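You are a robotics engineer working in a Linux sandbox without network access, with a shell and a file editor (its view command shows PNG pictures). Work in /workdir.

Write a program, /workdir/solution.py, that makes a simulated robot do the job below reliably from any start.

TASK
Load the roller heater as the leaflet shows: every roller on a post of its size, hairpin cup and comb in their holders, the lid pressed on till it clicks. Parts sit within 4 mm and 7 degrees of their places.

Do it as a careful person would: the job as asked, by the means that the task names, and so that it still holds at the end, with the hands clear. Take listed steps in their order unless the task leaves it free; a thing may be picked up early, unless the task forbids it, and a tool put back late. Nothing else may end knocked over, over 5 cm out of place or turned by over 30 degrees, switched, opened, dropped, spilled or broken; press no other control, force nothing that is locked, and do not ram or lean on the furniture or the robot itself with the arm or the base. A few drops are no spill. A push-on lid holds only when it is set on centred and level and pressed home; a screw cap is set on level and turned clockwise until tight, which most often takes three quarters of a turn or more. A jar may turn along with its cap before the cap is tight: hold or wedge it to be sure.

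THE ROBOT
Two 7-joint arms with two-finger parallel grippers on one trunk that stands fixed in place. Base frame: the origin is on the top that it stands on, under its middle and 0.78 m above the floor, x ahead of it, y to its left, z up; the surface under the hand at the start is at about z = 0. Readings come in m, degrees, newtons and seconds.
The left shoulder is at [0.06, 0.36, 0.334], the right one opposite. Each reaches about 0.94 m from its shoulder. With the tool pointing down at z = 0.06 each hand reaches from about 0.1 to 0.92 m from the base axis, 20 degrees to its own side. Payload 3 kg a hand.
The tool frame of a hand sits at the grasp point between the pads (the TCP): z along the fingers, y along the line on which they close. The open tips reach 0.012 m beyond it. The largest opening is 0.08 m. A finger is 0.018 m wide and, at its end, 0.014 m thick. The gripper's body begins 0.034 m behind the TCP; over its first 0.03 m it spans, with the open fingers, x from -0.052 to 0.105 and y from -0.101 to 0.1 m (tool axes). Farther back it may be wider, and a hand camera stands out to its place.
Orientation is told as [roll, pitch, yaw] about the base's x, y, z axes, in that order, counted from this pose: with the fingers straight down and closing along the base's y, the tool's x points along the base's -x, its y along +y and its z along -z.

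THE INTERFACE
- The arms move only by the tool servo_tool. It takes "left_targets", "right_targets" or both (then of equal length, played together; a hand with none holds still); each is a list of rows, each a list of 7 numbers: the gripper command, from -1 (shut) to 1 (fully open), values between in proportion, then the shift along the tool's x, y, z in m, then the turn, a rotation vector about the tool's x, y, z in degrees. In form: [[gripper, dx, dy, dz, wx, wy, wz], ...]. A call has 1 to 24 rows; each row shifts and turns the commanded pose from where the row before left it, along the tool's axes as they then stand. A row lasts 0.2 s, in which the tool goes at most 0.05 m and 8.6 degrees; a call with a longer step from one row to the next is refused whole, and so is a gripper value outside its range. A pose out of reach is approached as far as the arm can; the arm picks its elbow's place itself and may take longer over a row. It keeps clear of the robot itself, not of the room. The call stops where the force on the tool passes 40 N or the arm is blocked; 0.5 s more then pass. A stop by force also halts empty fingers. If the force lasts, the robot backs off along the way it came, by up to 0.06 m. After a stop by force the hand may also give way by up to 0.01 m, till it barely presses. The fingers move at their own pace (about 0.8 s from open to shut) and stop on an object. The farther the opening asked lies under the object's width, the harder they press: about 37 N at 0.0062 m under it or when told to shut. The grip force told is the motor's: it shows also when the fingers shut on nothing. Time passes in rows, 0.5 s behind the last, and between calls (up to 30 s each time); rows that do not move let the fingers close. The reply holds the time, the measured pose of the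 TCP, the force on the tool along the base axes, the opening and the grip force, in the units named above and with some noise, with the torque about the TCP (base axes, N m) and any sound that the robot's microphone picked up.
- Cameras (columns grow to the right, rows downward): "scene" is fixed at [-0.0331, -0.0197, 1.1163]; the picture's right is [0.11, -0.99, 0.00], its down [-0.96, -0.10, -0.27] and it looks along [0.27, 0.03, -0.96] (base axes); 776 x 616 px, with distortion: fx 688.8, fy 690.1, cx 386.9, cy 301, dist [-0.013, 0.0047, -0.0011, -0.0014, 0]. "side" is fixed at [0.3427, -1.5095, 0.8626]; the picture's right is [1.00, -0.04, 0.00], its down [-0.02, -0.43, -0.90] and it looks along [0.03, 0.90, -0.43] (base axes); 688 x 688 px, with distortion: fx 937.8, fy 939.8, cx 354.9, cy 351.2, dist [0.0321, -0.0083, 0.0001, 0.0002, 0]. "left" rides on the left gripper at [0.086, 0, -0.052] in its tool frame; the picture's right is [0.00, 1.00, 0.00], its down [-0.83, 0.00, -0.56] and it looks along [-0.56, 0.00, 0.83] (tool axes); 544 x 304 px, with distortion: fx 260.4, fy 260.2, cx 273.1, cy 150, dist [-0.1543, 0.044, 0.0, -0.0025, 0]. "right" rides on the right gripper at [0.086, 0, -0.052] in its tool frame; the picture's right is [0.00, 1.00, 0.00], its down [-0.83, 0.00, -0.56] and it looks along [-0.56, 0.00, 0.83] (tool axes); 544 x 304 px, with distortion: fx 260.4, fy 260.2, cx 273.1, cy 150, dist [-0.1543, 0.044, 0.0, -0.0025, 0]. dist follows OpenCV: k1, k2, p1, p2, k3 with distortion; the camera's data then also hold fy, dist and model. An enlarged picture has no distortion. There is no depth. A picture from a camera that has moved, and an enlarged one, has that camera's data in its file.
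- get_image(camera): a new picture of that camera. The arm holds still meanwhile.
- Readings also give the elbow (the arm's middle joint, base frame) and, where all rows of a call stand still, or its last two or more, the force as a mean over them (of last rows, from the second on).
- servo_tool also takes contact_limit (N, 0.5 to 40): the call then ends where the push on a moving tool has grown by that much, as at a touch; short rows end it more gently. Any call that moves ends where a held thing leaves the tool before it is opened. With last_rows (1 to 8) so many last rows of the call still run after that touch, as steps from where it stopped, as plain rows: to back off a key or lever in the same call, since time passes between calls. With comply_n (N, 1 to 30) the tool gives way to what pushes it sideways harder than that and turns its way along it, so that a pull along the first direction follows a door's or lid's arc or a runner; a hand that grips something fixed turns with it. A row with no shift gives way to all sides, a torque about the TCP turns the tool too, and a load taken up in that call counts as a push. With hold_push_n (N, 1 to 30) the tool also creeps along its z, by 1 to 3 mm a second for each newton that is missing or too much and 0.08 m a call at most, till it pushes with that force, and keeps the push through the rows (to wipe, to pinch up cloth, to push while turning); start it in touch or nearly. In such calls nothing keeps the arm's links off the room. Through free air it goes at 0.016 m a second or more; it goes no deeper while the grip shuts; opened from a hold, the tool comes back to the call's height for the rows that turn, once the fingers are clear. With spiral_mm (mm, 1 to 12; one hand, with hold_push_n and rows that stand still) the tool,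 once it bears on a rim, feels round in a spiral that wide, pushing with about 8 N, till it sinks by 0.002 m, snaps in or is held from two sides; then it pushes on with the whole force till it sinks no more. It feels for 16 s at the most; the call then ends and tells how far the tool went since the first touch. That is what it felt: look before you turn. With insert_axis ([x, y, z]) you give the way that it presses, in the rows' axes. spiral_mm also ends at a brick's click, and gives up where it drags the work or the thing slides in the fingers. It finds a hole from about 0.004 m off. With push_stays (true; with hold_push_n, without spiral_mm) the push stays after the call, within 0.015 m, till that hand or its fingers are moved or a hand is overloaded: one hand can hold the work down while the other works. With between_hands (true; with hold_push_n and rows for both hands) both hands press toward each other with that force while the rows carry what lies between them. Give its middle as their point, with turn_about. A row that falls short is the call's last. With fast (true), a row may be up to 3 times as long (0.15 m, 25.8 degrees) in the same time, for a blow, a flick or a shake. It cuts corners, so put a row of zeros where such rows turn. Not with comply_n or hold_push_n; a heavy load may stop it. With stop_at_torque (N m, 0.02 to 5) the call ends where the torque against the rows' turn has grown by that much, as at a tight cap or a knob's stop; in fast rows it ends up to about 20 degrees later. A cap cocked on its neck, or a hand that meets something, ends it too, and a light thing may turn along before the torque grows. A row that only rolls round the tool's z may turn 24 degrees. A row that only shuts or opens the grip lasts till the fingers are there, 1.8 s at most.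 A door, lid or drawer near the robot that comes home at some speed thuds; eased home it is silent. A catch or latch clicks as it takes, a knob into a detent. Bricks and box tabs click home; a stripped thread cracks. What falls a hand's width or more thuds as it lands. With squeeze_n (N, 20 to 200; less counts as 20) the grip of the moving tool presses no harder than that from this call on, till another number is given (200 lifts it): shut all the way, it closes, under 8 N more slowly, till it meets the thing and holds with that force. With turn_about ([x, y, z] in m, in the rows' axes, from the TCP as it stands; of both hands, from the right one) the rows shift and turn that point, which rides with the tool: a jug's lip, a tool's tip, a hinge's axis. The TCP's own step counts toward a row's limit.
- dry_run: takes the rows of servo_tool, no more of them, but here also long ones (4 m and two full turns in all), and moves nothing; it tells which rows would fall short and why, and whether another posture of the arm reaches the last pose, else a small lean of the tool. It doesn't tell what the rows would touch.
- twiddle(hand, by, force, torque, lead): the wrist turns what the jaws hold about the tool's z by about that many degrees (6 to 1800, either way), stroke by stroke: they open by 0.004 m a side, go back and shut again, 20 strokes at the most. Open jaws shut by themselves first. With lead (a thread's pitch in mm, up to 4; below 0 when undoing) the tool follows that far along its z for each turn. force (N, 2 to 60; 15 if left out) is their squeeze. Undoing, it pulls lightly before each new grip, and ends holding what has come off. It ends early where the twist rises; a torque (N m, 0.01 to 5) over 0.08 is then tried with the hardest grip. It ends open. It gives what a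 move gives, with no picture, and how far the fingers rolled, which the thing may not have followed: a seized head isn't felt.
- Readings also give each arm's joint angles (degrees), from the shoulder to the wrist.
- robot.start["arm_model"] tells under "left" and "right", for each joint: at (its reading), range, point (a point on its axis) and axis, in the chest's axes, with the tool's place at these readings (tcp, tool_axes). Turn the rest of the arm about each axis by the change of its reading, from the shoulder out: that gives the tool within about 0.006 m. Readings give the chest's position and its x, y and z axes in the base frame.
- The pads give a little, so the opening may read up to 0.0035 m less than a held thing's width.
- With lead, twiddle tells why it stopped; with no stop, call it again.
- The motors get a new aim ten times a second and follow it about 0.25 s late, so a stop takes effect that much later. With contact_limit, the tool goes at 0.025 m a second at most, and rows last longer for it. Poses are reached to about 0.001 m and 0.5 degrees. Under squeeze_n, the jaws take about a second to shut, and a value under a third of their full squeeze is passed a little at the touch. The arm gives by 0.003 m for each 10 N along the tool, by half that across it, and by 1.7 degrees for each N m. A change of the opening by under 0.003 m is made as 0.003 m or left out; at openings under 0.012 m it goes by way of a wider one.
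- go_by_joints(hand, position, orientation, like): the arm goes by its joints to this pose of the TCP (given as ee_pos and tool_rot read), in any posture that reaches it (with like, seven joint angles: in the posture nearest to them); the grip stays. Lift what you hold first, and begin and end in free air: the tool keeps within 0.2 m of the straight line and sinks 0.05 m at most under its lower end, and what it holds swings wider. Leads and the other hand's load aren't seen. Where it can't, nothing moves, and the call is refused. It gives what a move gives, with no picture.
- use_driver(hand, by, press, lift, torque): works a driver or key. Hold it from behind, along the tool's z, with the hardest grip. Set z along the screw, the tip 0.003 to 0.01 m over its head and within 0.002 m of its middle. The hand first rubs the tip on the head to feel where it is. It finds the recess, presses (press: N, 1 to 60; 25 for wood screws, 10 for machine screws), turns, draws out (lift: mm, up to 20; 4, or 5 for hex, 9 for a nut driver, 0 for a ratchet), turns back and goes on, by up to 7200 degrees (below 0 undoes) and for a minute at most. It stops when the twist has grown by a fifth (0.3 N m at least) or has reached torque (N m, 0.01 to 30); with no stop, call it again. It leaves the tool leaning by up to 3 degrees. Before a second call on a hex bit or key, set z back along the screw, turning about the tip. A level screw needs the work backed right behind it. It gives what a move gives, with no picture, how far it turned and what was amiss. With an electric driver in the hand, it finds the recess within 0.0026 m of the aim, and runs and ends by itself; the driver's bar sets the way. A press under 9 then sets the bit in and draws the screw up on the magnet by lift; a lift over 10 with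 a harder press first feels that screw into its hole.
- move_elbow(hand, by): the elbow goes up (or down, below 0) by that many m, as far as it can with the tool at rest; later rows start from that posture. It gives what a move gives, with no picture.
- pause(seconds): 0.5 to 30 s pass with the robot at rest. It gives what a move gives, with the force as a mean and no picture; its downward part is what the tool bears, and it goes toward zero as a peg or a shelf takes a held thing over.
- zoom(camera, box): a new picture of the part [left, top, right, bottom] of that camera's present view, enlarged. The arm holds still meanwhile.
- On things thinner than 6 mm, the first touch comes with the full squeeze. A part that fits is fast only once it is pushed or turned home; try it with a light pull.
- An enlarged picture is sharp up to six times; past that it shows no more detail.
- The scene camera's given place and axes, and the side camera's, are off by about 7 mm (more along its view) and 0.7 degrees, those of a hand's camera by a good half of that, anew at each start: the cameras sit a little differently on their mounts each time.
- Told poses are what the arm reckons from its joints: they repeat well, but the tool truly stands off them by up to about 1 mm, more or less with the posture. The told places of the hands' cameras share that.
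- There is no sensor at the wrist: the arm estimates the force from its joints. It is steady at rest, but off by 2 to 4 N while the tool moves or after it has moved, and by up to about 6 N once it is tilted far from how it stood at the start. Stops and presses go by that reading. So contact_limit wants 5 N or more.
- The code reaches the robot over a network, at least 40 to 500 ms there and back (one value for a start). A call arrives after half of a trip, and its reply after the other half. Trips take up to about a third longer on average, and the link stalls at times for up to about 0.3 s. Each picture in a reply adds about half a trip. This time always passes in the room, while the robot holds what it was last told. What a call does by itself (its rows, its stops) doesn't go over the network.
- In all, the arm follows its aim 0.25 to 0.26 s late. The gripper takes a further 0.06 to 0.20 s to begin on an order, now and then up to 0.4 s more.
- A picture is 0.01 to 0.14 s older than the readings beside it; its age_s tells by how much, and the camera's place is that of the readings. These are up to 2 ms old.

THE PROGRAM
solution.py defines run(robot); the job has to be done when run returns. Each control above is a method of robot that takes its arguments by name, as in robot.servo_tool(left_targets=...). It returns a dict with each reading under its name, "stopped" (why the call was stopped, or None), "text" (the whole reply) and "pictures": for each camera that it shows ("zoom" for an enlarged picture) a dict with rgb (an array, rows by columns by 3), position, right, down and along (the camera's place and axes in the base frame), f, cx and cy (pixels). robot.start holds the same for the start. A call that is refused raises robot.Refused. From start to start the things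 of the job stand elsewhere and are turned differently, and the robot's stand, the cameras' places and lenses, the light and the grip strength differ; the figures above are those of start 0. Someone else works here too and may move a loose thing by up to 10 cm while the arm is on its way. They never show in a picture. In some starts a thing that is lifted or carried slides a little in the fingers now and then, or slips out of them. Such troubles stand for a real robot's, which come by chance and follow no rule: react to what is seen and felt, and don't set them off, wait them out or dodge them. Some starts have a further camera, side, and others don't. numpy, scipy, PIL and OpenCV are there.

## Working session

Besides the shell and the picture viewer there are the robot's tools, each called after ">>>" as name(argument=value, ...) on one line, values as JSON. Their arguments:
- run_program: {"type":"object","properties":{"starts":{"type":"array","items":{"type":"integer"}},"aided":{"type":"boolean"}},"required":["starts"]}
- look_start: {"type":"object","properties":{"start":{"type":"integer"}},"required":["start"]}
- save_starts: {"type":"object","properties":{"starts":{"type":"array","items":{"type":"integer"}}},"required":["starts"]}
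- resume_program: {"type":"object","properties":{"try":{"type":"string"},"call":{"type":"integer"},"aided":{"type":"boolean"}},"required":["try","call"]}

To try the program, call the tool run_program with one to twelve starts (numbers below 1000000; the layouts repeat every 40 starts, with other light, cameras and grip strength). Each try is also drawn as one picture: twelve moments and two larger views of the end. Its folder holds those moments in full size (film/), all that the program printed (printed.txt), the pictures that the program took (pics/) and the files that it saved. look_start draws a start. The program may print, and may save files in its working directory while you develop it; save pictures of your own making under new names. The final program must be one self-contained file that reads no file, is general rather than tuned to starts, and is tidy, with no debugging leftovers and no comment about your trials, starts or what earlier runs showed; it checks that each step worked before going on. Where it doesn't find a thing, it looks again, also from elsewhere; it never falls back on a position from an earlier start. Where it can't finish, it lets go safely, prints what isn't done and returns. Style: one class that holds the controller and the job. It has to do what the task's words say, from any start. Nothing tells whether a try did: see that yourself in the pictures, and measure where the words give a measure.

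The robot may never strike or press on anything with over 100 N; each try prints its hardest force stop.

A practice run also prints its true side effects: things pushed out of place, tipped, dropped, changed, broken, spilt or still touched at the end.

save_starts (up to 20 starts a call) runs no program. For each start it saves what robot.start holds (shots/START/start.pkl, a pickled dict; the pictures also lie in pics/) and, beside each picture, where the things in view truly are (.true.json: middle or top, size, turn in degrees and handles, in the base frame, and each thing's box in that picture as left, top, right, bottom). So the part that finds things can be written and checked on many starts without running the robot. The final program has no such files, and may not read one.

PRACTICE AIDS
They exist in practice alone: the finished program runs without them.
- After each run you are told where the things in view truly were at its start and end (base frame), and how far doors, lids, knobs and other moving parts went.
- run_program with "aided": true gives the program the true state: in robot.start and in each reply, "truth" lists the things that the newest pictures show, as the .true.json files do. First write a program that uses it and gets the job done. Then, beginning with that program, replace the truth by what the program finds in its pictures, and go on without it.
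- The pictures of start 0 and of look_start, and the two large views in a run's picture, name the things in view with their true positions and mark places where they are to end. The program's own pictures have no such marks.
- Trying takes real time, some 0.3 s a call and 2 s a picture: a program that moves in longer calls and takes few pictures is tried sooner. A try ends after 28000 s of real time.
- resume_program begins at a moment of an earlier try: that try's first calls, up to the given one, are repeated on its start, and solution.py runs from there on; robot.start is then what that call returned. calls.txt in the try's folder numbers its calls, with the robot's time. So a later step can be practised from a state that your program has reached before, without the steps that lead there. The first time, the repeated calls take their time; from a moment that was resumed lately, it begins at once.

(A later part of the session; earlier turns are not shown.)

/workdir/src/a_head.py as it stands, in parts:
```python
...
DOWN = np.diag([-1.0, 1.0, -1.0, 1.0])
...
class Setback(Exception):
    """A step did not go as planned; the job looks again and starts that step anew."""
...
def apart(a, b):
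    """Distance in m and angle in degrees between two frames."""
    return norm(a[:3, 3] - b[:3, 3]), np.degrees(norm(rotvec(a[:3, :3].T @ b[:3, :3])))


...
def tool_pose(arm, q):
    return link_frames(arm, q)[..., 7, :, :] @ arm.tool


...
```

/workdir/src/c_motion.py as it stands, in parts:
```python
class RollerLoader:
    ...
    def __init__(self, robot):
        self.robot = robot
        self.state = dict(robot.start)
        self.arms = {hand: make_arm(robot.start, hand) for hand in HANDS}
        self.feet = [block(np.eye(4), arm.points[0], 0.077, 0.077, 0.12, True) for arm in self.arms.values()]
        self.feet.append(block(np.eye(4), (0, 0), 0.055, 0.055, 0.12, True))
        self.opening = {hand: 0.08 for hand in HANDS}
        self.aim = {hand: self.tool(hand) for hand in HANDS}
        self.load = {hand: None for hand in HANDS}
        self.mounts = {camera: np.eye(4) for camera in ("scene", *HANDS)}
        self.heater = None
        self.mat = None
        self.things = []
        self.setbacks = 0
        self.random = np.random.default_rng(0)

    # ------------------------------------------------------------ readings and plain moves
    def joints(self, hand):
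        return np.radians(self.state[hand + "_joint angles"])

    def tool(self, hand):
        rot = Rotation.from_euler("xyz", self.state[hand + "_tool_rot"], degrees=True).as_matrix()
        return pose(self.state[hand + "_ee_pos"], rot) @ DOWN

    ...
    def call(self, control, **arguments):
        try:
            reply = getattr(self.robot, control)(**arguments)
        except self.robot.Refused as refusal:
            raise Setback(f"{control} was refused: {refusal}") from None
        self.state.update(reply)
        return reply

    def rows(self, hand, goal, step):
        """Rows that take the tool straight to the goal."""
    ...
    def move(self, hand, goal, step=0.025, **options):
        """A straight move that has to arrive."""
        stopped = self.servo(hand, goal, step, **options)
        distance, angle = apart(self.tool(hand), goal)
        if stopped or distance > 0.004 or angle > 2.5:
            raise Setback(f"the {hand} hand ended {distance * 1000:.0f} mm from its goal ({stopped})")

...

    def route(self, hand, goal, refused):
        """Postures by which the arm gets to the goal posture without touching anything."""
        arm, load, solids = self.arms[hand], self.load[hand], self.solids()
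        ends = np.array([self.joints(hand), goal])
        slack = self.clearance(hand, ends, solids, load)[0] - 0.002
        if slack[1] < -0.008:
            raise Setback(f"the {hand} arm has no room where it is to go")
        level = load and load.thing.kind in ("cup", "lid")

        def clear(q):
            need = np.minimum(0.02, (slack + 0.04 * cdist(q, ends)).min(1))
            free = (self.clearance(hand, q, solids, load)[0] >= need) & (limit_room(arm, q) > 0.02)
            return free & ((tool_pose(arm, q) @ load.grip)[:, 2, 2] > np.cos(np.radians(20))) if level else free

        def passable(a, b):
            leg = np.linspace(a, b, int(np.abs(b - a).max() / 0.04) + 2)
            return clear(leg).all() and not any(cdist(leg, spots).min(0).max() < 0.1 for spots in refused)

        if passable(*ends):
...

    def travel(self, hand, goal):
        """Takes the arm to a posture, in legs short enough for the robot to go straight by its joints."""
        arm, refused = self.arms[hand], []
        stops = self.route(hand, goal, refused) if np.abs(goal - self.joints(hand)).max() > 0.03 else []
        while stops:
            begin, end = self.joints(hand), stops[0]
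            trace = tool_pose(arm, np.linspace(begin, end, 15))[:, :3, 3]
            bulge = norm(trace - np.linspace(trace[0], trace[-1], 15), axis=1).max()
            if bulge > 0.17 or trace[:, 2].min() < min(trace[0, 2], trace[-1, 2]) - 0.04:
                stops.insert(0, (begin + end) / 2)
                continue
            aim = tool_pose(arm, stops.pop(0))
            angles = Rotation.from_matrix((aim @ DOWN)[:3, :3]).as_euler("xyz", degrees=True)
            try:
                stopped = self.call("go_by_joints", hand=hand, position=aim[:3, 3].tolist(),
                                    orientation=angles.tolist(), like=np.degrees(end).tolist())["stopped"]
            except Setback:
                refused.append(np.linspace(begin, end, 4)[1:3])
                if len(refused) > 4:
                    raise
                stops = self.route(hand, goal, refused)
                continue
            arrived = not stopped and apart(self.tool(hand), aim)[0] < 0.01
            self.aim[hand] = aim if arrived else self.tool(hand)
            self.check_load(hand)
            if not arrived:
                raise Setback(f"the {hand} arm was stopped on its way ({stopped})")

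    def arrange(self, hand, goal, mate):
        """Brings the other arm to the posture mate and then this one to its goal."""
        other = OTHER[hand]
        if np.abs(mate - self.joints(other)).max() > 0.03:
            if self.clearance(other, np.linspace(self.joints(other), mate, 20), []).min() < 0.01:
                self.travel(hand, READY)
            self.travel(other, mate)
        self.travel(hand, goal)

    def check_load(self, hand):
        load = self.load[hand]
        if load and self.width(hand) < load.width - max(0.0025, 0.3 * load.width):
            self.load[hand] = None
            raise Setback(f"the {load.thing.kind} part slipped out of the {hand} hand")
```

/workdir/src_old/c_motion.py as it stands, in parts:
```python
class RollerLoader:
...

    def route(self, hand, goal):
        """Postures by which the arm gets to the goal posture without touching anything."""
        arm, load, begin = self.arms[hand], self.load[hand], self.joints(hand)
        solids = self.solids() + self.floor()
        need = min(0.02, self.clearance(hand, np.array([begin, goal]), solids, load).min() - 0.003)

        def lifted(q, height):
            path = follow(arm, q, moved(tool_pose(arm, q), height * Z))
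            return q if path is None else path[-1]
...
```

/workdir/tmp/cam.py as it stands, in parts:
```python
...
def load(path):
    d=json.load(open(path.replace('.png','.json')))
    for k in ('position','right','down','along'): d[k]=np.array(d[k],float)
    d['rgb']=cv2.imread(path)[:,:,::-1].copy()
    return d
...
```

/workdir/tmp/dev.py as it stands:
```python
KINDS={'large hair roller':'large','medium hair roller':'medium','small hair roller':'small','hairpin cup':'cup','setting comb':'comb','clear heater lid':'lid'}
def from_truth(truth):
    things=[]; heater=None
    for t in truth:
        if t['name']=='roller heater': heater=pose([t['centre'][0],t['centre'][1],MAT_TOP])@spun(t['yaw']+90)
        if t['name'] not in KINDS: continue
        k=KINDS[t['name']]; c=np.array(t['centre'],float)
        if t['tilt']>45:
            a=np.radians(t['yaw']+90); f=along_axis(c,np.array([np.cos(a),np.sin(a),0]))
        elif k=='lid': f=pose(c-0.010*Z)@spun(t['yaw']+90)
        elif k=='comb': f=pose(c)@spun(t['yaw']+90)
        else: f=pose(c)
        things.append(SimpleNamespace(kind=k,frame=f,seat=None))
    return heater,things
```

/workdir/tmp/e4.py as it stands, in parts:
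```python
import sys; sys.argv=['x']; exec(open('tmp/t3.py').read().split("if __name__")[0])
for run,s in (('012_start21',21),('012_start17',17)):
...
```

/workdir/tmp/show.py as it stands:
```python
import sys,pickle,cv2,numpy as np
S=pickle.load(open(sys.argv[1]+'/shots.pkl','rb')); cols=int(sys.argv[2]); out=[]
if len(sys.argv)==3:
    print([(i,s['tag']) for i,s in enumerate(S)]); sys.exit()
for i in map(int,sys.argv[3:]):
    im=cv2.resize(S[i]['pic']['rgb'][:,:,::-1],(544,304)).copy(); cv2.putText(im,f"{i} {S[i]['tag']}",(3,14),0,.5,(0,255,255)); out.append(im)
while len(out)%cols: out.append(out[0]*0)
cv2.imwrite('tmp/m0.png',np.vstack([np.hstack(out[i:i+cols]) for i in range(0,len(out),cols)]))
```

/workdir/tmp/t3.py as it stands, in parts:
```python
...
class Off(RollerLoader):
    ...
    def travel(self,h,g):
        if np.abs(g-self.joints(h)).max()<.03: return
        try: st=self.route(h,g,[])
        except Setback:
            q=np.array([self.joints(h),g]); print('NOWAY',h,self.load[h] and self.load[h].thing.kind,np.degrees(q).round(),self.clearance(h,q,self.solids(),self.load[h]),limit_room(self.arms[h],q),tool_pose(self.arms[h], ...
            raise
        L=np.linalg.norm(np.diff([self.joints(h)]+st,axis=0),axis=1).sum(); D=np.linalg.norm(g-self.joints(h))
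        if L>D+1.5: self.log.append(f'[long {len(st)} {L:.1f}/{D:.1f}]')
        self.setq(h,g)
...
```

>>> run_program(starts=[17,21], aided=true)

```text
start 17: the program ran to its end; ended at 608 s after 395 calls; force stops 0; side effects: none; picture: runs/013_start17/film.png
truly, at the start (base frame, m): roller heater middle [0.345, 0.09, 0.052], turned -90.0 degrees; large hair roller middle [0.26, -0.249, 0.04], turned -90.0 degrees; large hair roller middle [0.332, -0.105, 0.04], turned -90.0 degrees; large hair roller middle [0.404, -0.177, 0.04], turned -90.0 degrees; large hair roller middle [0.476, -0.105, 0.04], turned -90.0 degrees; medium hair roller middle [0.153, -0.166, 0.031], turned 178.0 degrees; medium hair roller middle [0.332, -0.249, 0.04], turned -90.0 degrees; medium hair roller middle [0.476, -0.177, 0.04], turned -90.0 degrees; small hair roller middle [0.26, -0.177, 0.04], turned -90.0 degrees; small hair roller middle [0.294, -0.339, 0.04], turned -90.0 degrees; small hair roller middle [0.404, -0.105, 0.04], turned -90.0 degrees; hairpin cup middle [0.404, -0.249, 0.032], turned -90.0 degrees; setting comb middle [0.26, 0.37, 0.029], turned -90.0 degrees; clear heater lid middle [0.405, 0.392, 0.062], turned -90.0 degrees; iron heat dial middle [0.495, -0.435, 0.085], turned to 0.0 degrees (shut 0.0, open 270.0); iron middle [0.48, -0.435, 0.082], turned 0.0 degrees
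truly, at the end (base frame, m): roller heater middle [0.345, 0.09, 0.052], turned -90.0 degrees; large hair roller middle [0.417, 0.183, 0.081], turned -30.0 degrees; large hair roller middle [0.416, 0.121, 0.081], turned -90.0 degrees; large hair roller middle [0.417, 0.059, 0.081], turned -75.0 degrees; large hair roller middle [0.417, -0.003, 0.081], turned -90.0 degrees; medium hair roller middle [0.363, 0.126, 0.081], turned -108.0 degrees; medium hair roller middle [0.363, 0.069, 0.081], turned -30.0 degrees; medium hair roller middle [0.363, 0.183, 0.081], turned -45.0 degrees; small hair roller middle [0.312, 0.125, 0.081], turned 0.0 degrees; small hair roller middle [0.312, 0.069, 0.081], turned 59.0 degrees; small hair roller middle [0.312, 0.183, 0.081], turned -75.0 degrees; hairpin cup middle [0.337, 0.004, 0.073], turned -45.0 degrees; setting comb middle [0.26, 0.37, 0.029], turned -90.0 degrees; clear heater lid middle [0.465, 0.4, 0.062], turned -90.0 degrees; green felt board middle [0.375, 0.09, 0.011], turned -90.0 degrees; leaflet middle [0.66, 0.09, 0.133], turned -90.0 degrees
truly, parts that move: iron heat dial turns from 0 (shut) to 270 (open) degrees: 0 at the start, 0 to 0 on the way, 0 at the end; case lid turns from 0 (shut) to 102 (open) degrees: 102 at the start, 102 to 102 on the way, 102 at the end

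start 21: the program ran to its end; ended at 656 s after 449 calls; force stops 0; side effects: hr lid is still touched; picture: runs/013_start21/film.png
truly, at the start (base frame, m): roller heater middle [0.295, 0.04, 0.052], turned -90.0 degrees; large hair roller middle [0.267, -0.334, 0.04], turned 163.0 degrees; large hair roller middle [0.282, -0.155, 0.04], turned -90.0 degrees; large hair roller middle [0.354, -0.227, 0.04], turned -90.0 degrees; large hair roller middle [0.426, -0.155, 0.04], turned -90.0 degrees; medium hair roller middle [0.21, -0.155, 0.04], turned -90.0 degrees; medium hair roller middle [0.283, -0.298, 0.04], turned -89.0 degrees; medium hair roller middle [0.426, -0.227, 0.04], turned -90.0 degrees; small hair roller middle [0.192, -0.392, 0.04], turned -127.0 degrees; small hair roller middle [0.146, -0.193, 0.031], turned -121.0 degrees; small hair roller middle [0.354, -0.155, 0.04], turned -90.0 degrees; hairpin cup middle [0.354, -0.299, 0.032], turned -90.0 degrees; setting comb middle [0.21, 0.32, 0.029], turned -90.0 degrees; clear heater lid middle [0.355, 0.342, 0.062], turned -90.0 degrees; iron heat dial middle [0.445, -0.485, 0.085], turned to 0.0 degrees (shut 0.0, open 270.0); leaflet middle [0.61, 0.04, 0.133], turned -90.0 degrees
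truly, at the end (base frame, m): roller heater middle [0.293, 0.036, 0.052], turned -91.0 degrees; large hair roller middle [0.365, 0.128, 0.081], turned -93.0 degrees; large hair roller middle [0.364, 0.066, 0.081], turned -90.0 degrees; large hair roller middle [0.364, 0.003, 0.081], turned -75.0 degrees; large hair roller middle [0.363, -0.059, 0.081], turned -91.0 degrees; medium hair roller middle [0.311, 0.129, 0.081], turned -1.0 degrees; medium hair roller middle [0.311, 0.072, 0.081], turned -15.0 degrees; medium hair roller middle [0.311, 0.015, 0.081], turned 44.0 degrees; small hair roller middle [0.259, 0.016, 0.081], turned 128.0 degrees; small hair roller middle [0.26, 0.072, 0.081], turned -62.0 degrees; small hair roller middle [0.261, 0.128, 0.081], turned -90.0 degrees; hairpin cup middle [0.283, -0.05, 0.073], turned -61.0 degrees; setting comb middle [0.208, 0.082, 0.063], turned -91.0 degrees; clear heater lid middle [0.316, 0.038, 0.172], turned -90.0 degrees; green felt board middle [0.326, 0.041, 0.011], turned -90.0 degrees; leaflet middle [0.61, 0.04, 0.133], turned -90.0 degrees
truly, parts that move: iron heat dial turns from 0 (shut) to 270 (open) degrees: 0 at the start, 0 to 0 on the way, 0 at the end; case lid turns from 0 (shut) to 102 (open) degrees: 102 at the start, 102 to 102 on the way, 102 at the end; left hasp turns from 0 (shut) to 100 (open) degrees: 100 at the start, 100 to 100 on the way, 100 at the end
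```

```bash
cd /workdir && for s in 17 21; do echo "=== $s"; grep -E "Setback|INHAND" runs/013_start$s/log.txt | cut -c1-110 | head -40; done; echo; sed -n '/TAKE cup/,$p' runs/013_start17/log.txt | sed 's/ T=\[[^]]*\]//' | cut -c1-190 | head -75
```

```text
=== 17
  INHAND large [0.0005 0.0001 0.0005] 0 -30.0
  INHAND large [ 0.0005 -0.0001  0.0001] 0 -90.0
  INHAND large [ 0.0004 -0.0011 -0.0001] 0 -75.0
  INHAND large [ 0.0001 -0.0003 -0.0001] 0 -90.0
  INHAND medium [-0.0008 -0.0002  0.0001] 0 -107.0
  INHAND medium [ 0.0002 -0.     -0.0003] 0 -30.0
  INHAND medium [ 0.0003 -0.0003  0.0005] 0 -45.0
  INHAND small [ 0.     -0.0003  0.0007] 0 0.0
  INHAND small [-0.     -0.0007 -0.0002] 0 60.0
  INHAND small [ 0.0001 -0.0007  0.0005] 0 -75.0
  INHAND cup [ 0.0003 -0.0005 -0.0001] 0 -45.0
Setback: go_by_joints was refused: it found no way there; nothing moved
Setback: go_by_joints was refused: it found no way there; nothing moved
Setback: go_by_joints was refused: it found no way there; nothing moved
Setback: go_by_joints was refused: it found no way there; nothing moved
Setback: go_by_joints was refused: it found no way there; nothing moved
Setback: go_by_joints was refused: it found no way there; nothing moved
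Setback: go_by_joints was refused: it found no way there; nothing moved
Setback: go_by_joints was refused: it found no way there; nothing moved
=== 21
  INHAND large [ 0.0006 -0.0002  0.0004] 0 -92.0
  INHAND large [ 0.0005 -0.0004  0.0004] 0 -90.0
  INHAND large [ 0.0001 -0.0003  0.0002] 0 -75.0
  INHAND large [-0.0005 -0.0003  0.0003] 1 -90.0
  INHAND medium [ 0.0005 -0.0005 -0.0002] 0 0.0
  INHAND medium [ 0.0001 -0.      0.0012] 0 -14.0
  INHAND medium [-0.0005  0.0006  0.0004] 1 45.0
  INHAND small [ 0.0001 -0.0005  0.    ] 0 -61.0
  INHAND small [-0.0013  0.0004  0.0006] 1 -89.0
  INHAND small [-0.0002 -0.0004  0.0004] 0 129.0
  INHAND cup [ 0.     -0.0006  0.0005] 0 -60.0
Setback: go_by_joints was refused: it found no way there; nothing moved
Setback: go_by_joints was refused: it found no way there; nothing moved
  INHAND comb [-0.0002 -0.0001 -0.0002] 0 -90.0
  INHAND lid [-0.0009 -0.0006  0.0099] 0 -90.0
Setback: the lid did not click
  INHAND lid [-0.0005 -0.0008  0.0093] 0 -90.0
Setback: the lid did not click
  INHAND lid [-0.0011 -0.0002  0.0093] 0 -90.0
Setback: the lid did not click
  INHAND lid [-0.001  -0.0007  0.0094] 0 -90.0
Setback: the lid did not click
  INHAND lid [-0.0003 -0.0004  0.0101] 0 -90.0
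Setback: the lid did not click
  INHAND lid [-0.0006 -0.0021  0.0108] 0 -90.0
Setback: the lid did not click
  INHAND lid [-0.0009 -0.002   0.0103] 0 -90.0
Setback: the lid did not click
  INHAND lid [-0.001  -0.0026  0.0117] 0 -90.0
Setback: the lid did not click

TAKE cup [ 0.404 -0.249  0.032] right 1.3728135519070368 0.02500000000000003 
  servo r {} t=413.4 p=[0.399, -0.5977, 0.5307] rot=[-0.1, 0.1, 0.0] F=[-0.1, 0.8, -1.5] w=0.0608 g=0.2 stop=None []
  SNAP 67 take cup
  servo r {} t=418.2 p=[0.4037, -0.2487, 0.0837] rot=[-0.1, 0.1, 0.1] F=[-0.5, 0.7, -0.5] w=0.0608 g=0.1 stop=None []
  SNAP 68 take cup
  servo r {} t=419.4 p=[0.4038, -0.2484, 0.0688] rot=[-0.1, 0.1, 0.0] F=[-0.3, 0.5, -0.6] w=0.0608 g=0.1 stop=None []
  servo r {'contact_limit': 10} t=421.2 p=[0.404, -0.249, 0.044] rot=[-0.1, 0.1, 0.0] F=[-0.3, 1.1, -0.7] w=0.0608 g=0.1 stop=None []
  servo r {'squeeze_n': 25} t=423.0 p=[0.404, -0.249, 0.0441] rot=[-0.1, 0.1, 0.1] F=[-0.1, 1.0, -0.7] w=0.045 g=25.4 stop=None []
  servo r {} t=424.8 p=[0.4033, -0.2489, 0.1546] rot=[-0.1, 0.1, 0.0] F=[-0.6, 1.0, -0.8] w=0.045 g=25.5 stop=None []
SEAT right 0 0 1.297168593450537 0.008997976531310273
  SNAP 69 seat cup
  INHAND cup [ 0.0003 -0.0005 -0.0001] 0 -45.0
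  servo r {} t=428.2 p=[0.3369, 0.0042, 0.1633] rot=[0.1, 0.0, 45.2] F=[-0.7, 0.6, -1.6] w=0.045 g=25.3 stop=None []
  servo r {'contact_limit': 7} t=431.2 p=[0.3364, 0.0041, 0.1045] rot=[0.1, 0.0, 45.2] F=[0.1, 0.9, -1.1] w=0.045 g=25.6 stop=None []
  servo r {'contact_limit': 7} t=433.2 p=[0.3372, 0.0044, 0.0852] rot=[0.1, 0.0, 45.2] F=[-0.2, 0.5, -0.5] w=0.045 g=24.7 stop=stopped in row 5 (right hand): the force on the tool changed by
  servo r {} t=434.4 p=[0.3367, 0.0039, 0.085] rot=[0.1, 0.0, 45.2] F=[0.1, -0.1, -0.9] w=0.051 g=0.0 stop=None []
  servo r {} t=435.6 p=[0.3361, 0.0034, 0.1348] rot=[0.1, -0.1, 45.2] F=[-0.1, -0.1, 0.0] w=0.051 g=0.1 stop=None []
  SNAP 70 after
  SNAP 71 survey
  HEATER [0. 0. 0.]
  SEATED cup 0 [0. 0. 0.]
  SNAP 72 tile 11
  SNAP 73 tile 11
  SNAP 74 tile 11
TAKE lid [0.405 0.392 0.052] left 7.856355343145019 0.09167738582828866 aside
  servo l {} t=445.1 p=[0.3982, 0.5964, 0.5304] rot=[-0.1, 0.0, 0.1] F=[-1.0, -2.4, -0.2] w=0.031 g=0.2 stop=None []
  SNAP 75 take lid
  servo l {} t=450.8 p=[0.4051, 0.3922, 0.1494] rot=[0.2, 0.0, 90.2] F=[-1.1, 0.9, 1.1] w=0.031 g=0.0 stop=None []
  SNAP 76 take lid
  servo l {} t=452.2 p=[0.4053, 0.392, 0.1343] rot=[0.2, -0.1, 90.2] F=[-2.0, -1.5, -0.9] w=0.031 g=0.0 stop=None []
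  servo l {'contact_limit': 10} t=453.9 p=[0.4053, 0.392, 0.1096] rot=[0.2, -0.1, 90.2] F=[-2.1, 0.2, 0.1] w=0.031 g=0.1 stop=None []
  servo l {'squeeze_n': 40} t=455.1 p=[0.4051, 0.392, 0.1095] rot=[0.1, -0.1, 90.1] F=[-2.0, 0.0, 0.6] w=0.014 g=25.1 stop=None []
  servo l {} t=456.2 p=[0.4048, 0.3919, 0.1389] rot=[0.2, -0.1, 90.2] F=[-2.1, -0.9, -3.2] w=0.0138 g=25.0 stop=None []
  servo l {} t=458.7 p=[0.4656, 0.3997, 0.1237] rot=[0.2, -0.1, 90.2] F=[-1.1, -1.4, 0.1] w=0.0138 g=25.1 stop=None []
  servo l {'contact_limit': 6} t=460.5 p=[0.4651, 0.3999, 0.1093] rot=[0.2, -0.1, 90.2] F=[-0.7, 0.3, -0.5] w=0.014 g=25.1 stop=stopped in row 4 (left hand): the force on the tool changed by
  servo l {} t=461.6 p=[0.4651, 0.4, 0.1093] rot=[0.1, -0.1, 90.2] F=[-0.5, 0.3, 0.0] w=0.0258 g=0.2 stop=None []
  servo l {} t=463.0 p=[0.4646, 0.4002, 0.1593] rot=[0.1, -0.1, 90.2] F=[-1.2, -1.2, -1.4] w=0.0258 g=0.0 stop=None []
  SNAP 77 survey
  HEATER [0. 0. 0.]
  SEATED cup 0 [0. 0. 0.]
TAKE comb [0.26  0.37  0.029] right 5.678135409565211 0.008712879734319234 
  servo r {} t=470.1 p=[0.3981, -0.5977, 0.5312] rot=[0.2, 0.0, 0.0] F=[-0.5, 1.0, -0.5] w=0.021 g=0.0 stop=None []
Setback: go_by_joints was refused: it found no way there; nothing moved
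  SNAP 78 survey
  HEATER [0. 0. 0.]
  SEATED cup 0 [0. 0. 0.]
TAKE comb [0.26  0.37  0.029] right 5.678135409565211 0.008712879734319234 
Setback: go_by_joints was refused: it found no way there; nothing moved
  SNAP 79 survey
  HEATER [0. 0. 0.]
  SEATED cup 0 [0. 0. 0.]
TAKE comb [0.26  0.37  0.029] right 6.101629708015008 0.008712879734319234 
Setback: go_by_joints was refused: it found no way there; nothing moved
  SNAP 80 survey
  HEATER [0. 0. 0.]
  SEATED cup 0 [0. 0. 0.]
TAKE comb [0.26  0.37  0.029] right 6.655491145293959 0.008712879734319234 
Setback: go_by_joints was refused: it found no way there; nothing moved
  SNAP 81 survey
  HEATER [0. 0. 0.]
  SEATED cup 0 [0. 0. 0.]
TAKE comb [0.26  0.37  0.029] right 6.101629708015008 0.008712879734319234 
Setback: go_by_joints was refused: it found no way there; nothing moved
  SNAP 82 survey
  HEATER [0. 0. 0.]
  SEATED cup 0 [0. 0. 0.]
TAKE comb [0.26  0.37  0.029] right 5.678135409565211 0.008712879734319234 
Setback: go_by_joints was refused: it found no way there; nothing moved
  SNAP 83 survey
  HEATER [0. 0. 0.]
  SEATED cup 0 [0. 0. 0.]
TAKE comb [0.26  0.37  0.029] right 7.637260743771957 0.00823374310417022 
Setback: go_by_joints was refused: it found no way there; nothing moved
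  SNAP 84 survey
  HEATER [0. 0. 0.]
```

```bash
cd /workdir && sed -n '/TAKE comb/,$p' runs/013_start21/log.txt | sed 's/ T=\[[^]]*\]//' | cut -c1-200 | head -62
```

```text
TAKE comb [0.21  0.32  0.029] right 11.325409200722197 0.018999999999999982 
  servo r {} t=446.3 p=[0.3984, -0.5965, 0.5306] rot=[-0.1, 0.0, 0.1] F=[-0.1, 1.2, 0.3] w=0.0208 g=0.0 stop=None []
Setback: go_by_joints was refused: it found no way there; nothing moved
  SNAP 78 survey
  HEATER [0. 0. 0.]
  SEATED cup 0 [-0.  0.  0.]
TAKE comb [0.21  0.32  0.029] right 11.325409200722197 0.018999999999999982 
Setback: go_by_joints was refused: it found no way there; nothing moved
  SNAP 79 survey
  HEATER [0. 0. 0.]
  SEATED cup 0 [-0.  0.  0.]
TAKE comb [0.21  0.32  0.029] left 12.18269681602495 0.009103404835062764 
  servo l {} t=480.9 p=[0.3986, 0.5972, 0.5307] rot=[0.0, 0.0, 0.1] F=[1.1, 0.6, 0.4] w=0.0208 g=0.0 stop=None []
  SNAP 80 take comb
  servo l {} t=485.8 p=[0.2101, 0.2681, 0.0854] rot=[0.1, 48.1, -89.9] F=[2.2, 0.6, 2.1] w=0.0208 g=0.0 stop=None []
  SNAP 81 take comb
  servo l {} t=486.8 p=[0.2102, 0.268, 0.0707] rot=[0.1, 48.0, -89.9] F=[0.7, -0.1, 0.7] w=0.0208 g=0.0 stop=None []
  servo l {'contact_limit': 10} t=488.5 p=[0.2099, 0.2682, 0.0458] rot=[0.1, 47.9, -89.9] F=[2.8, -0.5, 1.4] w=0.0208 g=0.0 stop=None []
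  servo l {'squeeze_n': 40} t=489.7 p=[0.2099, 0.2683, 0.0458] rot=[0.1, 47.9, -89.9] F=[2.8, -0.5, 1.4] w=0.0048 g=23.9 stop=None []
  servo l {} t=491.3 p=[0.2095, 0.2684, 0.1557] rot=[0.1, 47.9, -89.9] F=[1.8, 0.8, -2.3] w=0.0048 g=23.9 stop=None []
SEAT left 0 0.006 12.255933992893342 0.001389048146682387
  SNAP 82 seat comb
  INHAND comb [-0.0002 -0.0001 -0.0002] 0 -90.0
  servo l {} t=494.4 p=[0.2103, 0.0337, 0.1702] rot=[0.4, 47.8, -89.6] F=[2.0, 0.3, 0.7] w=0.0048 g=23.8 stop=None []
  servo l {'contact_limit': 7} t=497.8 p=[0.2096, 0.0338, 0.1011] rot=[0.4, 47.8, -89.6] F=[1.5, 0.9, 1.5] w=0.0048 g=23.9 stop=None []
  servo l {'contact_limit': 7} t=499.6 p=[0.2095, 0.0326, 0.088] rot=[0.8, 47.7, -89.6] F=[2.2, -2.0, 0.7] w=0.0048 g=24.1 stop=stopped in row 4 (left hand): the force on the tool changed by as much a
  servo l {} t=500.9 p=[0.2096, 0.0329, 0.0884] rot=[0.3, 47.8, -90.2] F=[2.6, -1.8, 0.9] w=0.0112 g=0.1 stop=None []
  servo l {} t=502.0 p=[0.2108, 0.034, 0.1387] rot=[-0.7, 48.0, -90.7] F=[1.8, 0.1, -0.4] w=0.0112 g=0.2 stop=None []
  SNAP 83 after
  SNAP 84 survey
  HEATER [0. 0. 0.]
  SEATED cup 0 [-0.  0.  0.]
  SEATED comb 0 [ 0.  0. -0.]
  SNAP 85 tile 12
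  SNAP 86 tile 12
  SNAP 87 tile 12
TAKE lid [0.413 0.35  0.052] right 1.0480314312042998 0.03565368790352264 
  servo r {} t=509.1 p=[0.3981, -0.5964, 0.5304] rot=[0.0, -0.1, 0.1] F=[1.1, -0.3, 0.5] w=0.0296 g=0.1 stop=None []
  SNAP 88 take lid
  servo r {} t=517.1 p=[0.4129, 0.3499, 0.1482] rot=[0.0, 0.0, 89.9] F=[-0.7, 0.6, 0.7] w=0.0296 g=0.0 stop=None []
  SNAP 89 take lid
  servo r {} t=518.1 p=[0.4129, 0.3504, 0.1345] rot=[-0.1, -0.1, 89.9] F=[0.4, 0.2, -0.7] w=0.0296 g=0.1 stop=None []
  servo r {'contact_limit': 10} t=519.7 p=[0.4127, 0.3499, 0.1092] rot=[0.0, 0.0, 89.9] F=[0.7, -0.6, 0.6] w=0.0296 g=0.1 stop=None []
  servo r {'squeeze_n': 40} t=520.7 p=[0.4129, 0.3498, 0.1094] rot=[0.0, 0.0, 89.9] F=[1.0, -2.2, 2.8] w=0.0136 g=23.3 stop=None []
  servo r {} t=522.3 p=[0.4128, 0.3498, 0.2187] rot=[0.0, 0.1, 89.9] F=[0.1, 0.1, -3.0] w=0.0136 g=23.4 stop=None []
SEAT right 0 0 0.5118941013047558 0.0187743779804821
  SNAP 90 seat lid
  INHAND lid [-0.0009 -0.0006  0.0099] 0 -90.0
  servo r {} t=526.9 p=[0.3171, 0.0397, 0.2277] rot=[0.3, 0.0, 90.0] F=[0.3, 0.2, -2.0] w=0.0136 g=24.3 stop=None []
  servo r {'contact_limit': 7} t=527.7 p=[0.3171, 0.0397, 0.2258] rot=[0.3, 0.0, 90.0] F=[0.3, 0.0, -2.2] w=0.0136 g=24.0 stop=None []
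  servo r {'contact_limit': 7} t=532.1 p=[0.3174, 0.0399, 0.1449] rot=[0.2, -0.1, 90.0] F=[-0.2, 0.6, 0.1] w=0.0136 g=24.3 stop=stopped in row 18 (right hand): the force on the tool changed by as much
  SNAP 91 lid down
  servo r {'hold_push_n': 15} t=534.8 p=[0.3179, 0.0406, 0.1447] rot=[0.2, -0.1, 90.0] F=[-0.5, -1.4, 14.1] w=0.0136 g=24.6 stop=None []
  servo r {'hold_push_n': 24} t=537.5 p=[0.3178, 0.0404, 0.1435] rot=[0.1, -0.2, 89.9] F=[-3.2, -7.9, 22.0] w=0.014 g=24.1 stop=None ['heard: snap']
  servo r {'hold_push_n': 30} t=540.0 p=[0.3179, 0.0405, 0.1434] rot=[0.0, -0.3, 89.9] F=[-4.4, -10.1, 26.9] w=0.014 g=24.1 stop=None []
Setback: the lid did not click
  servo r {} t=541.5 p=[0.3168, 0.0396, 0.2161] rot=[0.3, 0.0, 89.9] F=[-1.0, 0.7, -1.1] w=0.0136 g=23.6 stop=None ['heard: pop']
SEAT right 0 0 0.5118941013047558 0.0187743779804821
  SNAP 92 seat lid
  INHAND lid [-0.0005 -0.0008  0.0093] 0 -90.0
  servo r {} t=542.5 p=[0.3166, 0.0406, 0.2163] rot=[-0.2, 0.0, 90.0] F=[-0.5, 1.0, -1.1] w=0.0136 g=24.3 stop=None []
  servo r {'contact_limit': 7} t=543.5 p=[0.3166, 0.0402, 0.2258] rot=[-0.2, 0.0, 90.0] F=[0.0, 0.0, -2.8] w=0.0136 g=23.9 stop=None []
```

```bash
cd /workdir && python - <<'E'
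s=open('src/c_motion.py').read()
s=s.replace('def route(self, hand, goal, refused):','def route(self, hand, goal):')
s=s.replace('''            leg = np.linspace(a, b, int(np.abs(b - a).max() / 0.04) + 2)
            return clear(leg).all() and not any(cdist(leg, spots).min(0).max() < 0.1 for spots in refused)
''','''            return clear(np.linspace(a, b, int(np.abs(b - a).max() / 0.04) + 2)).all()
''')
a=s.index('    def travel('); b=s.index('    def arrange(')
s=s[:a]+'''    def swing_to(self, hand, end):
        """Goes straight by the joints to a posture; tells whether the robot took that on."""
        trace = tool_pose(self.arms[hand], np.linspace(self.joints(hand), end, 15))
        aim, trace = trace[-1], trace[:, :3, 3]
        bulge = norm(trace - np.linspace(trace[0], trace[-1], 15), axis=1).max()
        if bulge > 0.17 or trace[:, 2].min() < min(trace[0, 2], trace[-1, 2]) - 0.04:
            return False
        angles = Rotation.from_matrix((aim @ DOWN)[:3, :3]).as_euler("xyz", degrees=True)
        try:
            stopped = self.call("go_by_joints", hand=hand, position=aim[:3, 3].tolist(), orientation=angles.tolist(),
                                like=np.degrees(end).tolist())["stopped"]
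        except Setback:
            return False
        arrived = not stopped and apart(self.tool(hand), aim)[0] < 0.01
        self.aim[hand] = aim if arrived else self.tool(hand)
        if not arrived:
            raise Setback(f"the {hand} arm was stopped on its way ({stopped})")
        return True

    def travel(self, hand, goal):
        """Takes the arm to a posture. A leg that the robot declines is halved, and if short, steered by the tool."""
        stops = self.route(hand, goal) if np.abs(goal - self.joints(hand)).max() > 0.03 else []
        while stops:
            begin, end = self.joints(hand), stops.pop(0)
            if not self.swing_to(hand, end):
                if np.abs(end - begin).max() > 0.25 and len(stops) < 12:
                    stops[:0] = [(begin + end) / 2, end]
                    continue
                self.move(hand, tool_pose(self.arms[hand], end))
            self.check_load(hand)

'''+s[b:]
s=s.replace('''        self.state.update(reply)
''','''        self.state.update(reply)
        self.clicked |= any("heard" in line and ("snap" in line or "click" in line)
                            for line in reply["text"].splitlines())
''').replace('''        self.setbacks = 0
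''','''        self.setbacks = 0
        self.clicked = False
''')
open('src/c_motion.py','w').write(s)
s=open('tmp/t3.py').read()
s=s.replace("self.route(h,g,[])","self.route(h,g)")
open('tmp/t3.py','w').write(s)
E
python tmp/show.py runs/013_start21 3 | tr -d "'" | cut -c1-1800; python tmp/show.py runs/013_start21 3 0 1 2 3 4 7 67 68 69 75 76 80 81 82 83 89 90 91
```

```text
[(0, calib), (1, calib), (2, calib), (3, calib), (4, calib), (5, calib), (6, calib), (7, calib), (8, calib), (9, calib), (10, survey), (11, tile 0), (12, tile 0), (13, tile 0), (14, take large), (15, take large), (16, seat large), (17, after), (18, survey), (19, take large), (20, take large), (21, seat large), (22, after), (23, survey), (24, take large), (25, take large), (26, seat large), (27, after), (28, survey), (29, take large), (30, take large), (31, seat large), (32, after), (33, survey), (34, take medium), (35, take medium), (36, seat medium), (37, after), (38, survey), (39, take medium), (40, take medium), (41, seat medium), (42, after), (43, survey), (44, take medium), (45, take medium), (46, seat medium), (47, after), (48, survey), (49, tile 7), (50, tile 7), (51, tile 7), (52, take small), (53, take small), (54, seat small), (55, after), (56, survey), (57, take small), (58, take small), (59, seat small), (60, after), (61, survey), (62, take small), (63, take small), (64, seat small), (65, after), (66, survey), (67, take cup), (68, take cup), (69, seat cup), (70, after), (71, survey), (72, tile 11), (73, tile 11), (74, tile 11), (75, take lid), (76, take lid), (77, survey), (78, survey), (79, survey), (80, take comb), (81, take comb), (82, seat comb), (83, after), (84, survey), (85, tile 12), (86, tile 12), (87, tile 12), (88, take lid), (89, take lid), (90, seat lid), (91, lid down), (92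, seat lid), (93, lid down), (94, seat lid), (95, lid down), (96, seat lid), (97, lid down), (98, seat lid), (99, lid down), (100, seat lid), (101, lid down), (102, seat lid), (103, lid down), (104, seat lid), (105, lid down)]
```

View /workdir/tmp/m0.png

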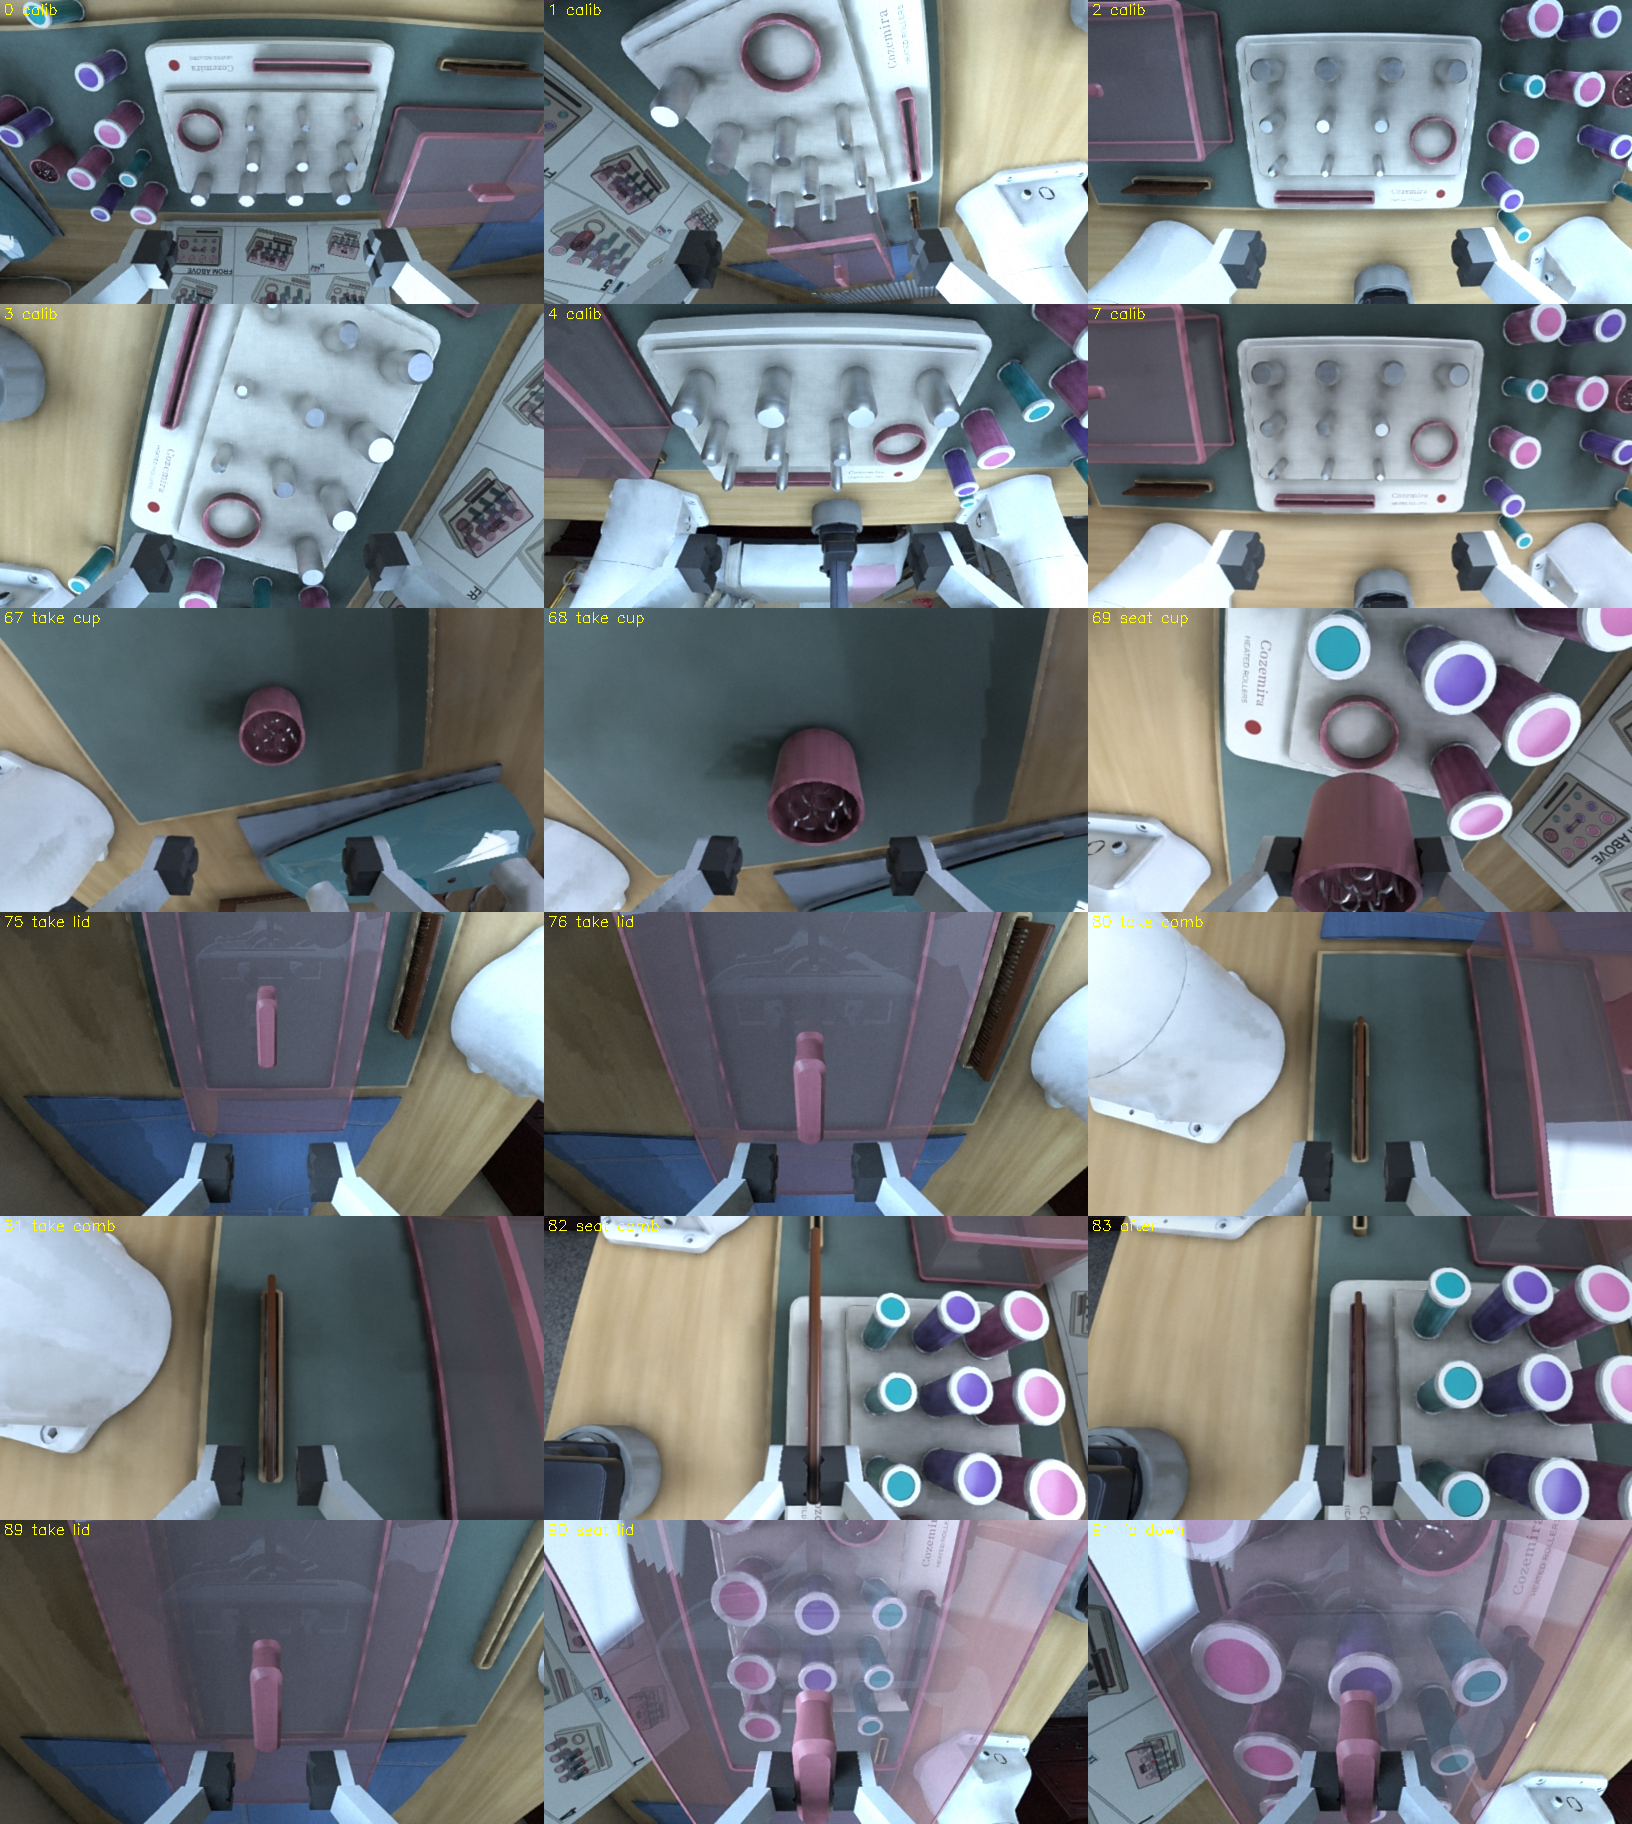

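```bash
cd /workdir && python - <<'E'
import pickle,cv2,numpy as np
rows=[]
for run,idx in (('013_start21',(11,12,13)),('013_start17',(72,73,74))):
    S=pickle.load(open(f'runs/{run}/shots.pkl','rb')); print([(S[i]['pic']['rgb'].shape,round(S[i]['pic']['f']),S[i]['pic'].keys()) for i in idx][:1],S[10]['pic']['f'],S[10]['pic']['rgb'].shape,[S[i]['pic']['rgb'].shape for i in idx])
    rows.append(np.hstack([cv2.resize(S[i]['pic']['rgb'][:,:,::-1],(600,600)) for i in idx]))
cv2.imwrite('tmp/m0.png',np.vstack(rows))
E
```

```text
[((616, 776, 3), 1416, dict_keys(['position', 'right', 'down', 'along', 'f', 'cx', 'cy', 'age_s', 'rgb']))] 717.3 (616, 776, 3) [(616, 776, 3), (616, 776, 3), (616, 776, 3)]
[((616, 776, 3), 1467, dict_keys(['position', 'right', 'down', 'along', 'f', 'cx', 'cy', 'age_s', 'rgb']))] 538.4 (616, 776, 3) [(616, 776, 3), (616, 776, 3), (616, 776, 3)]
```

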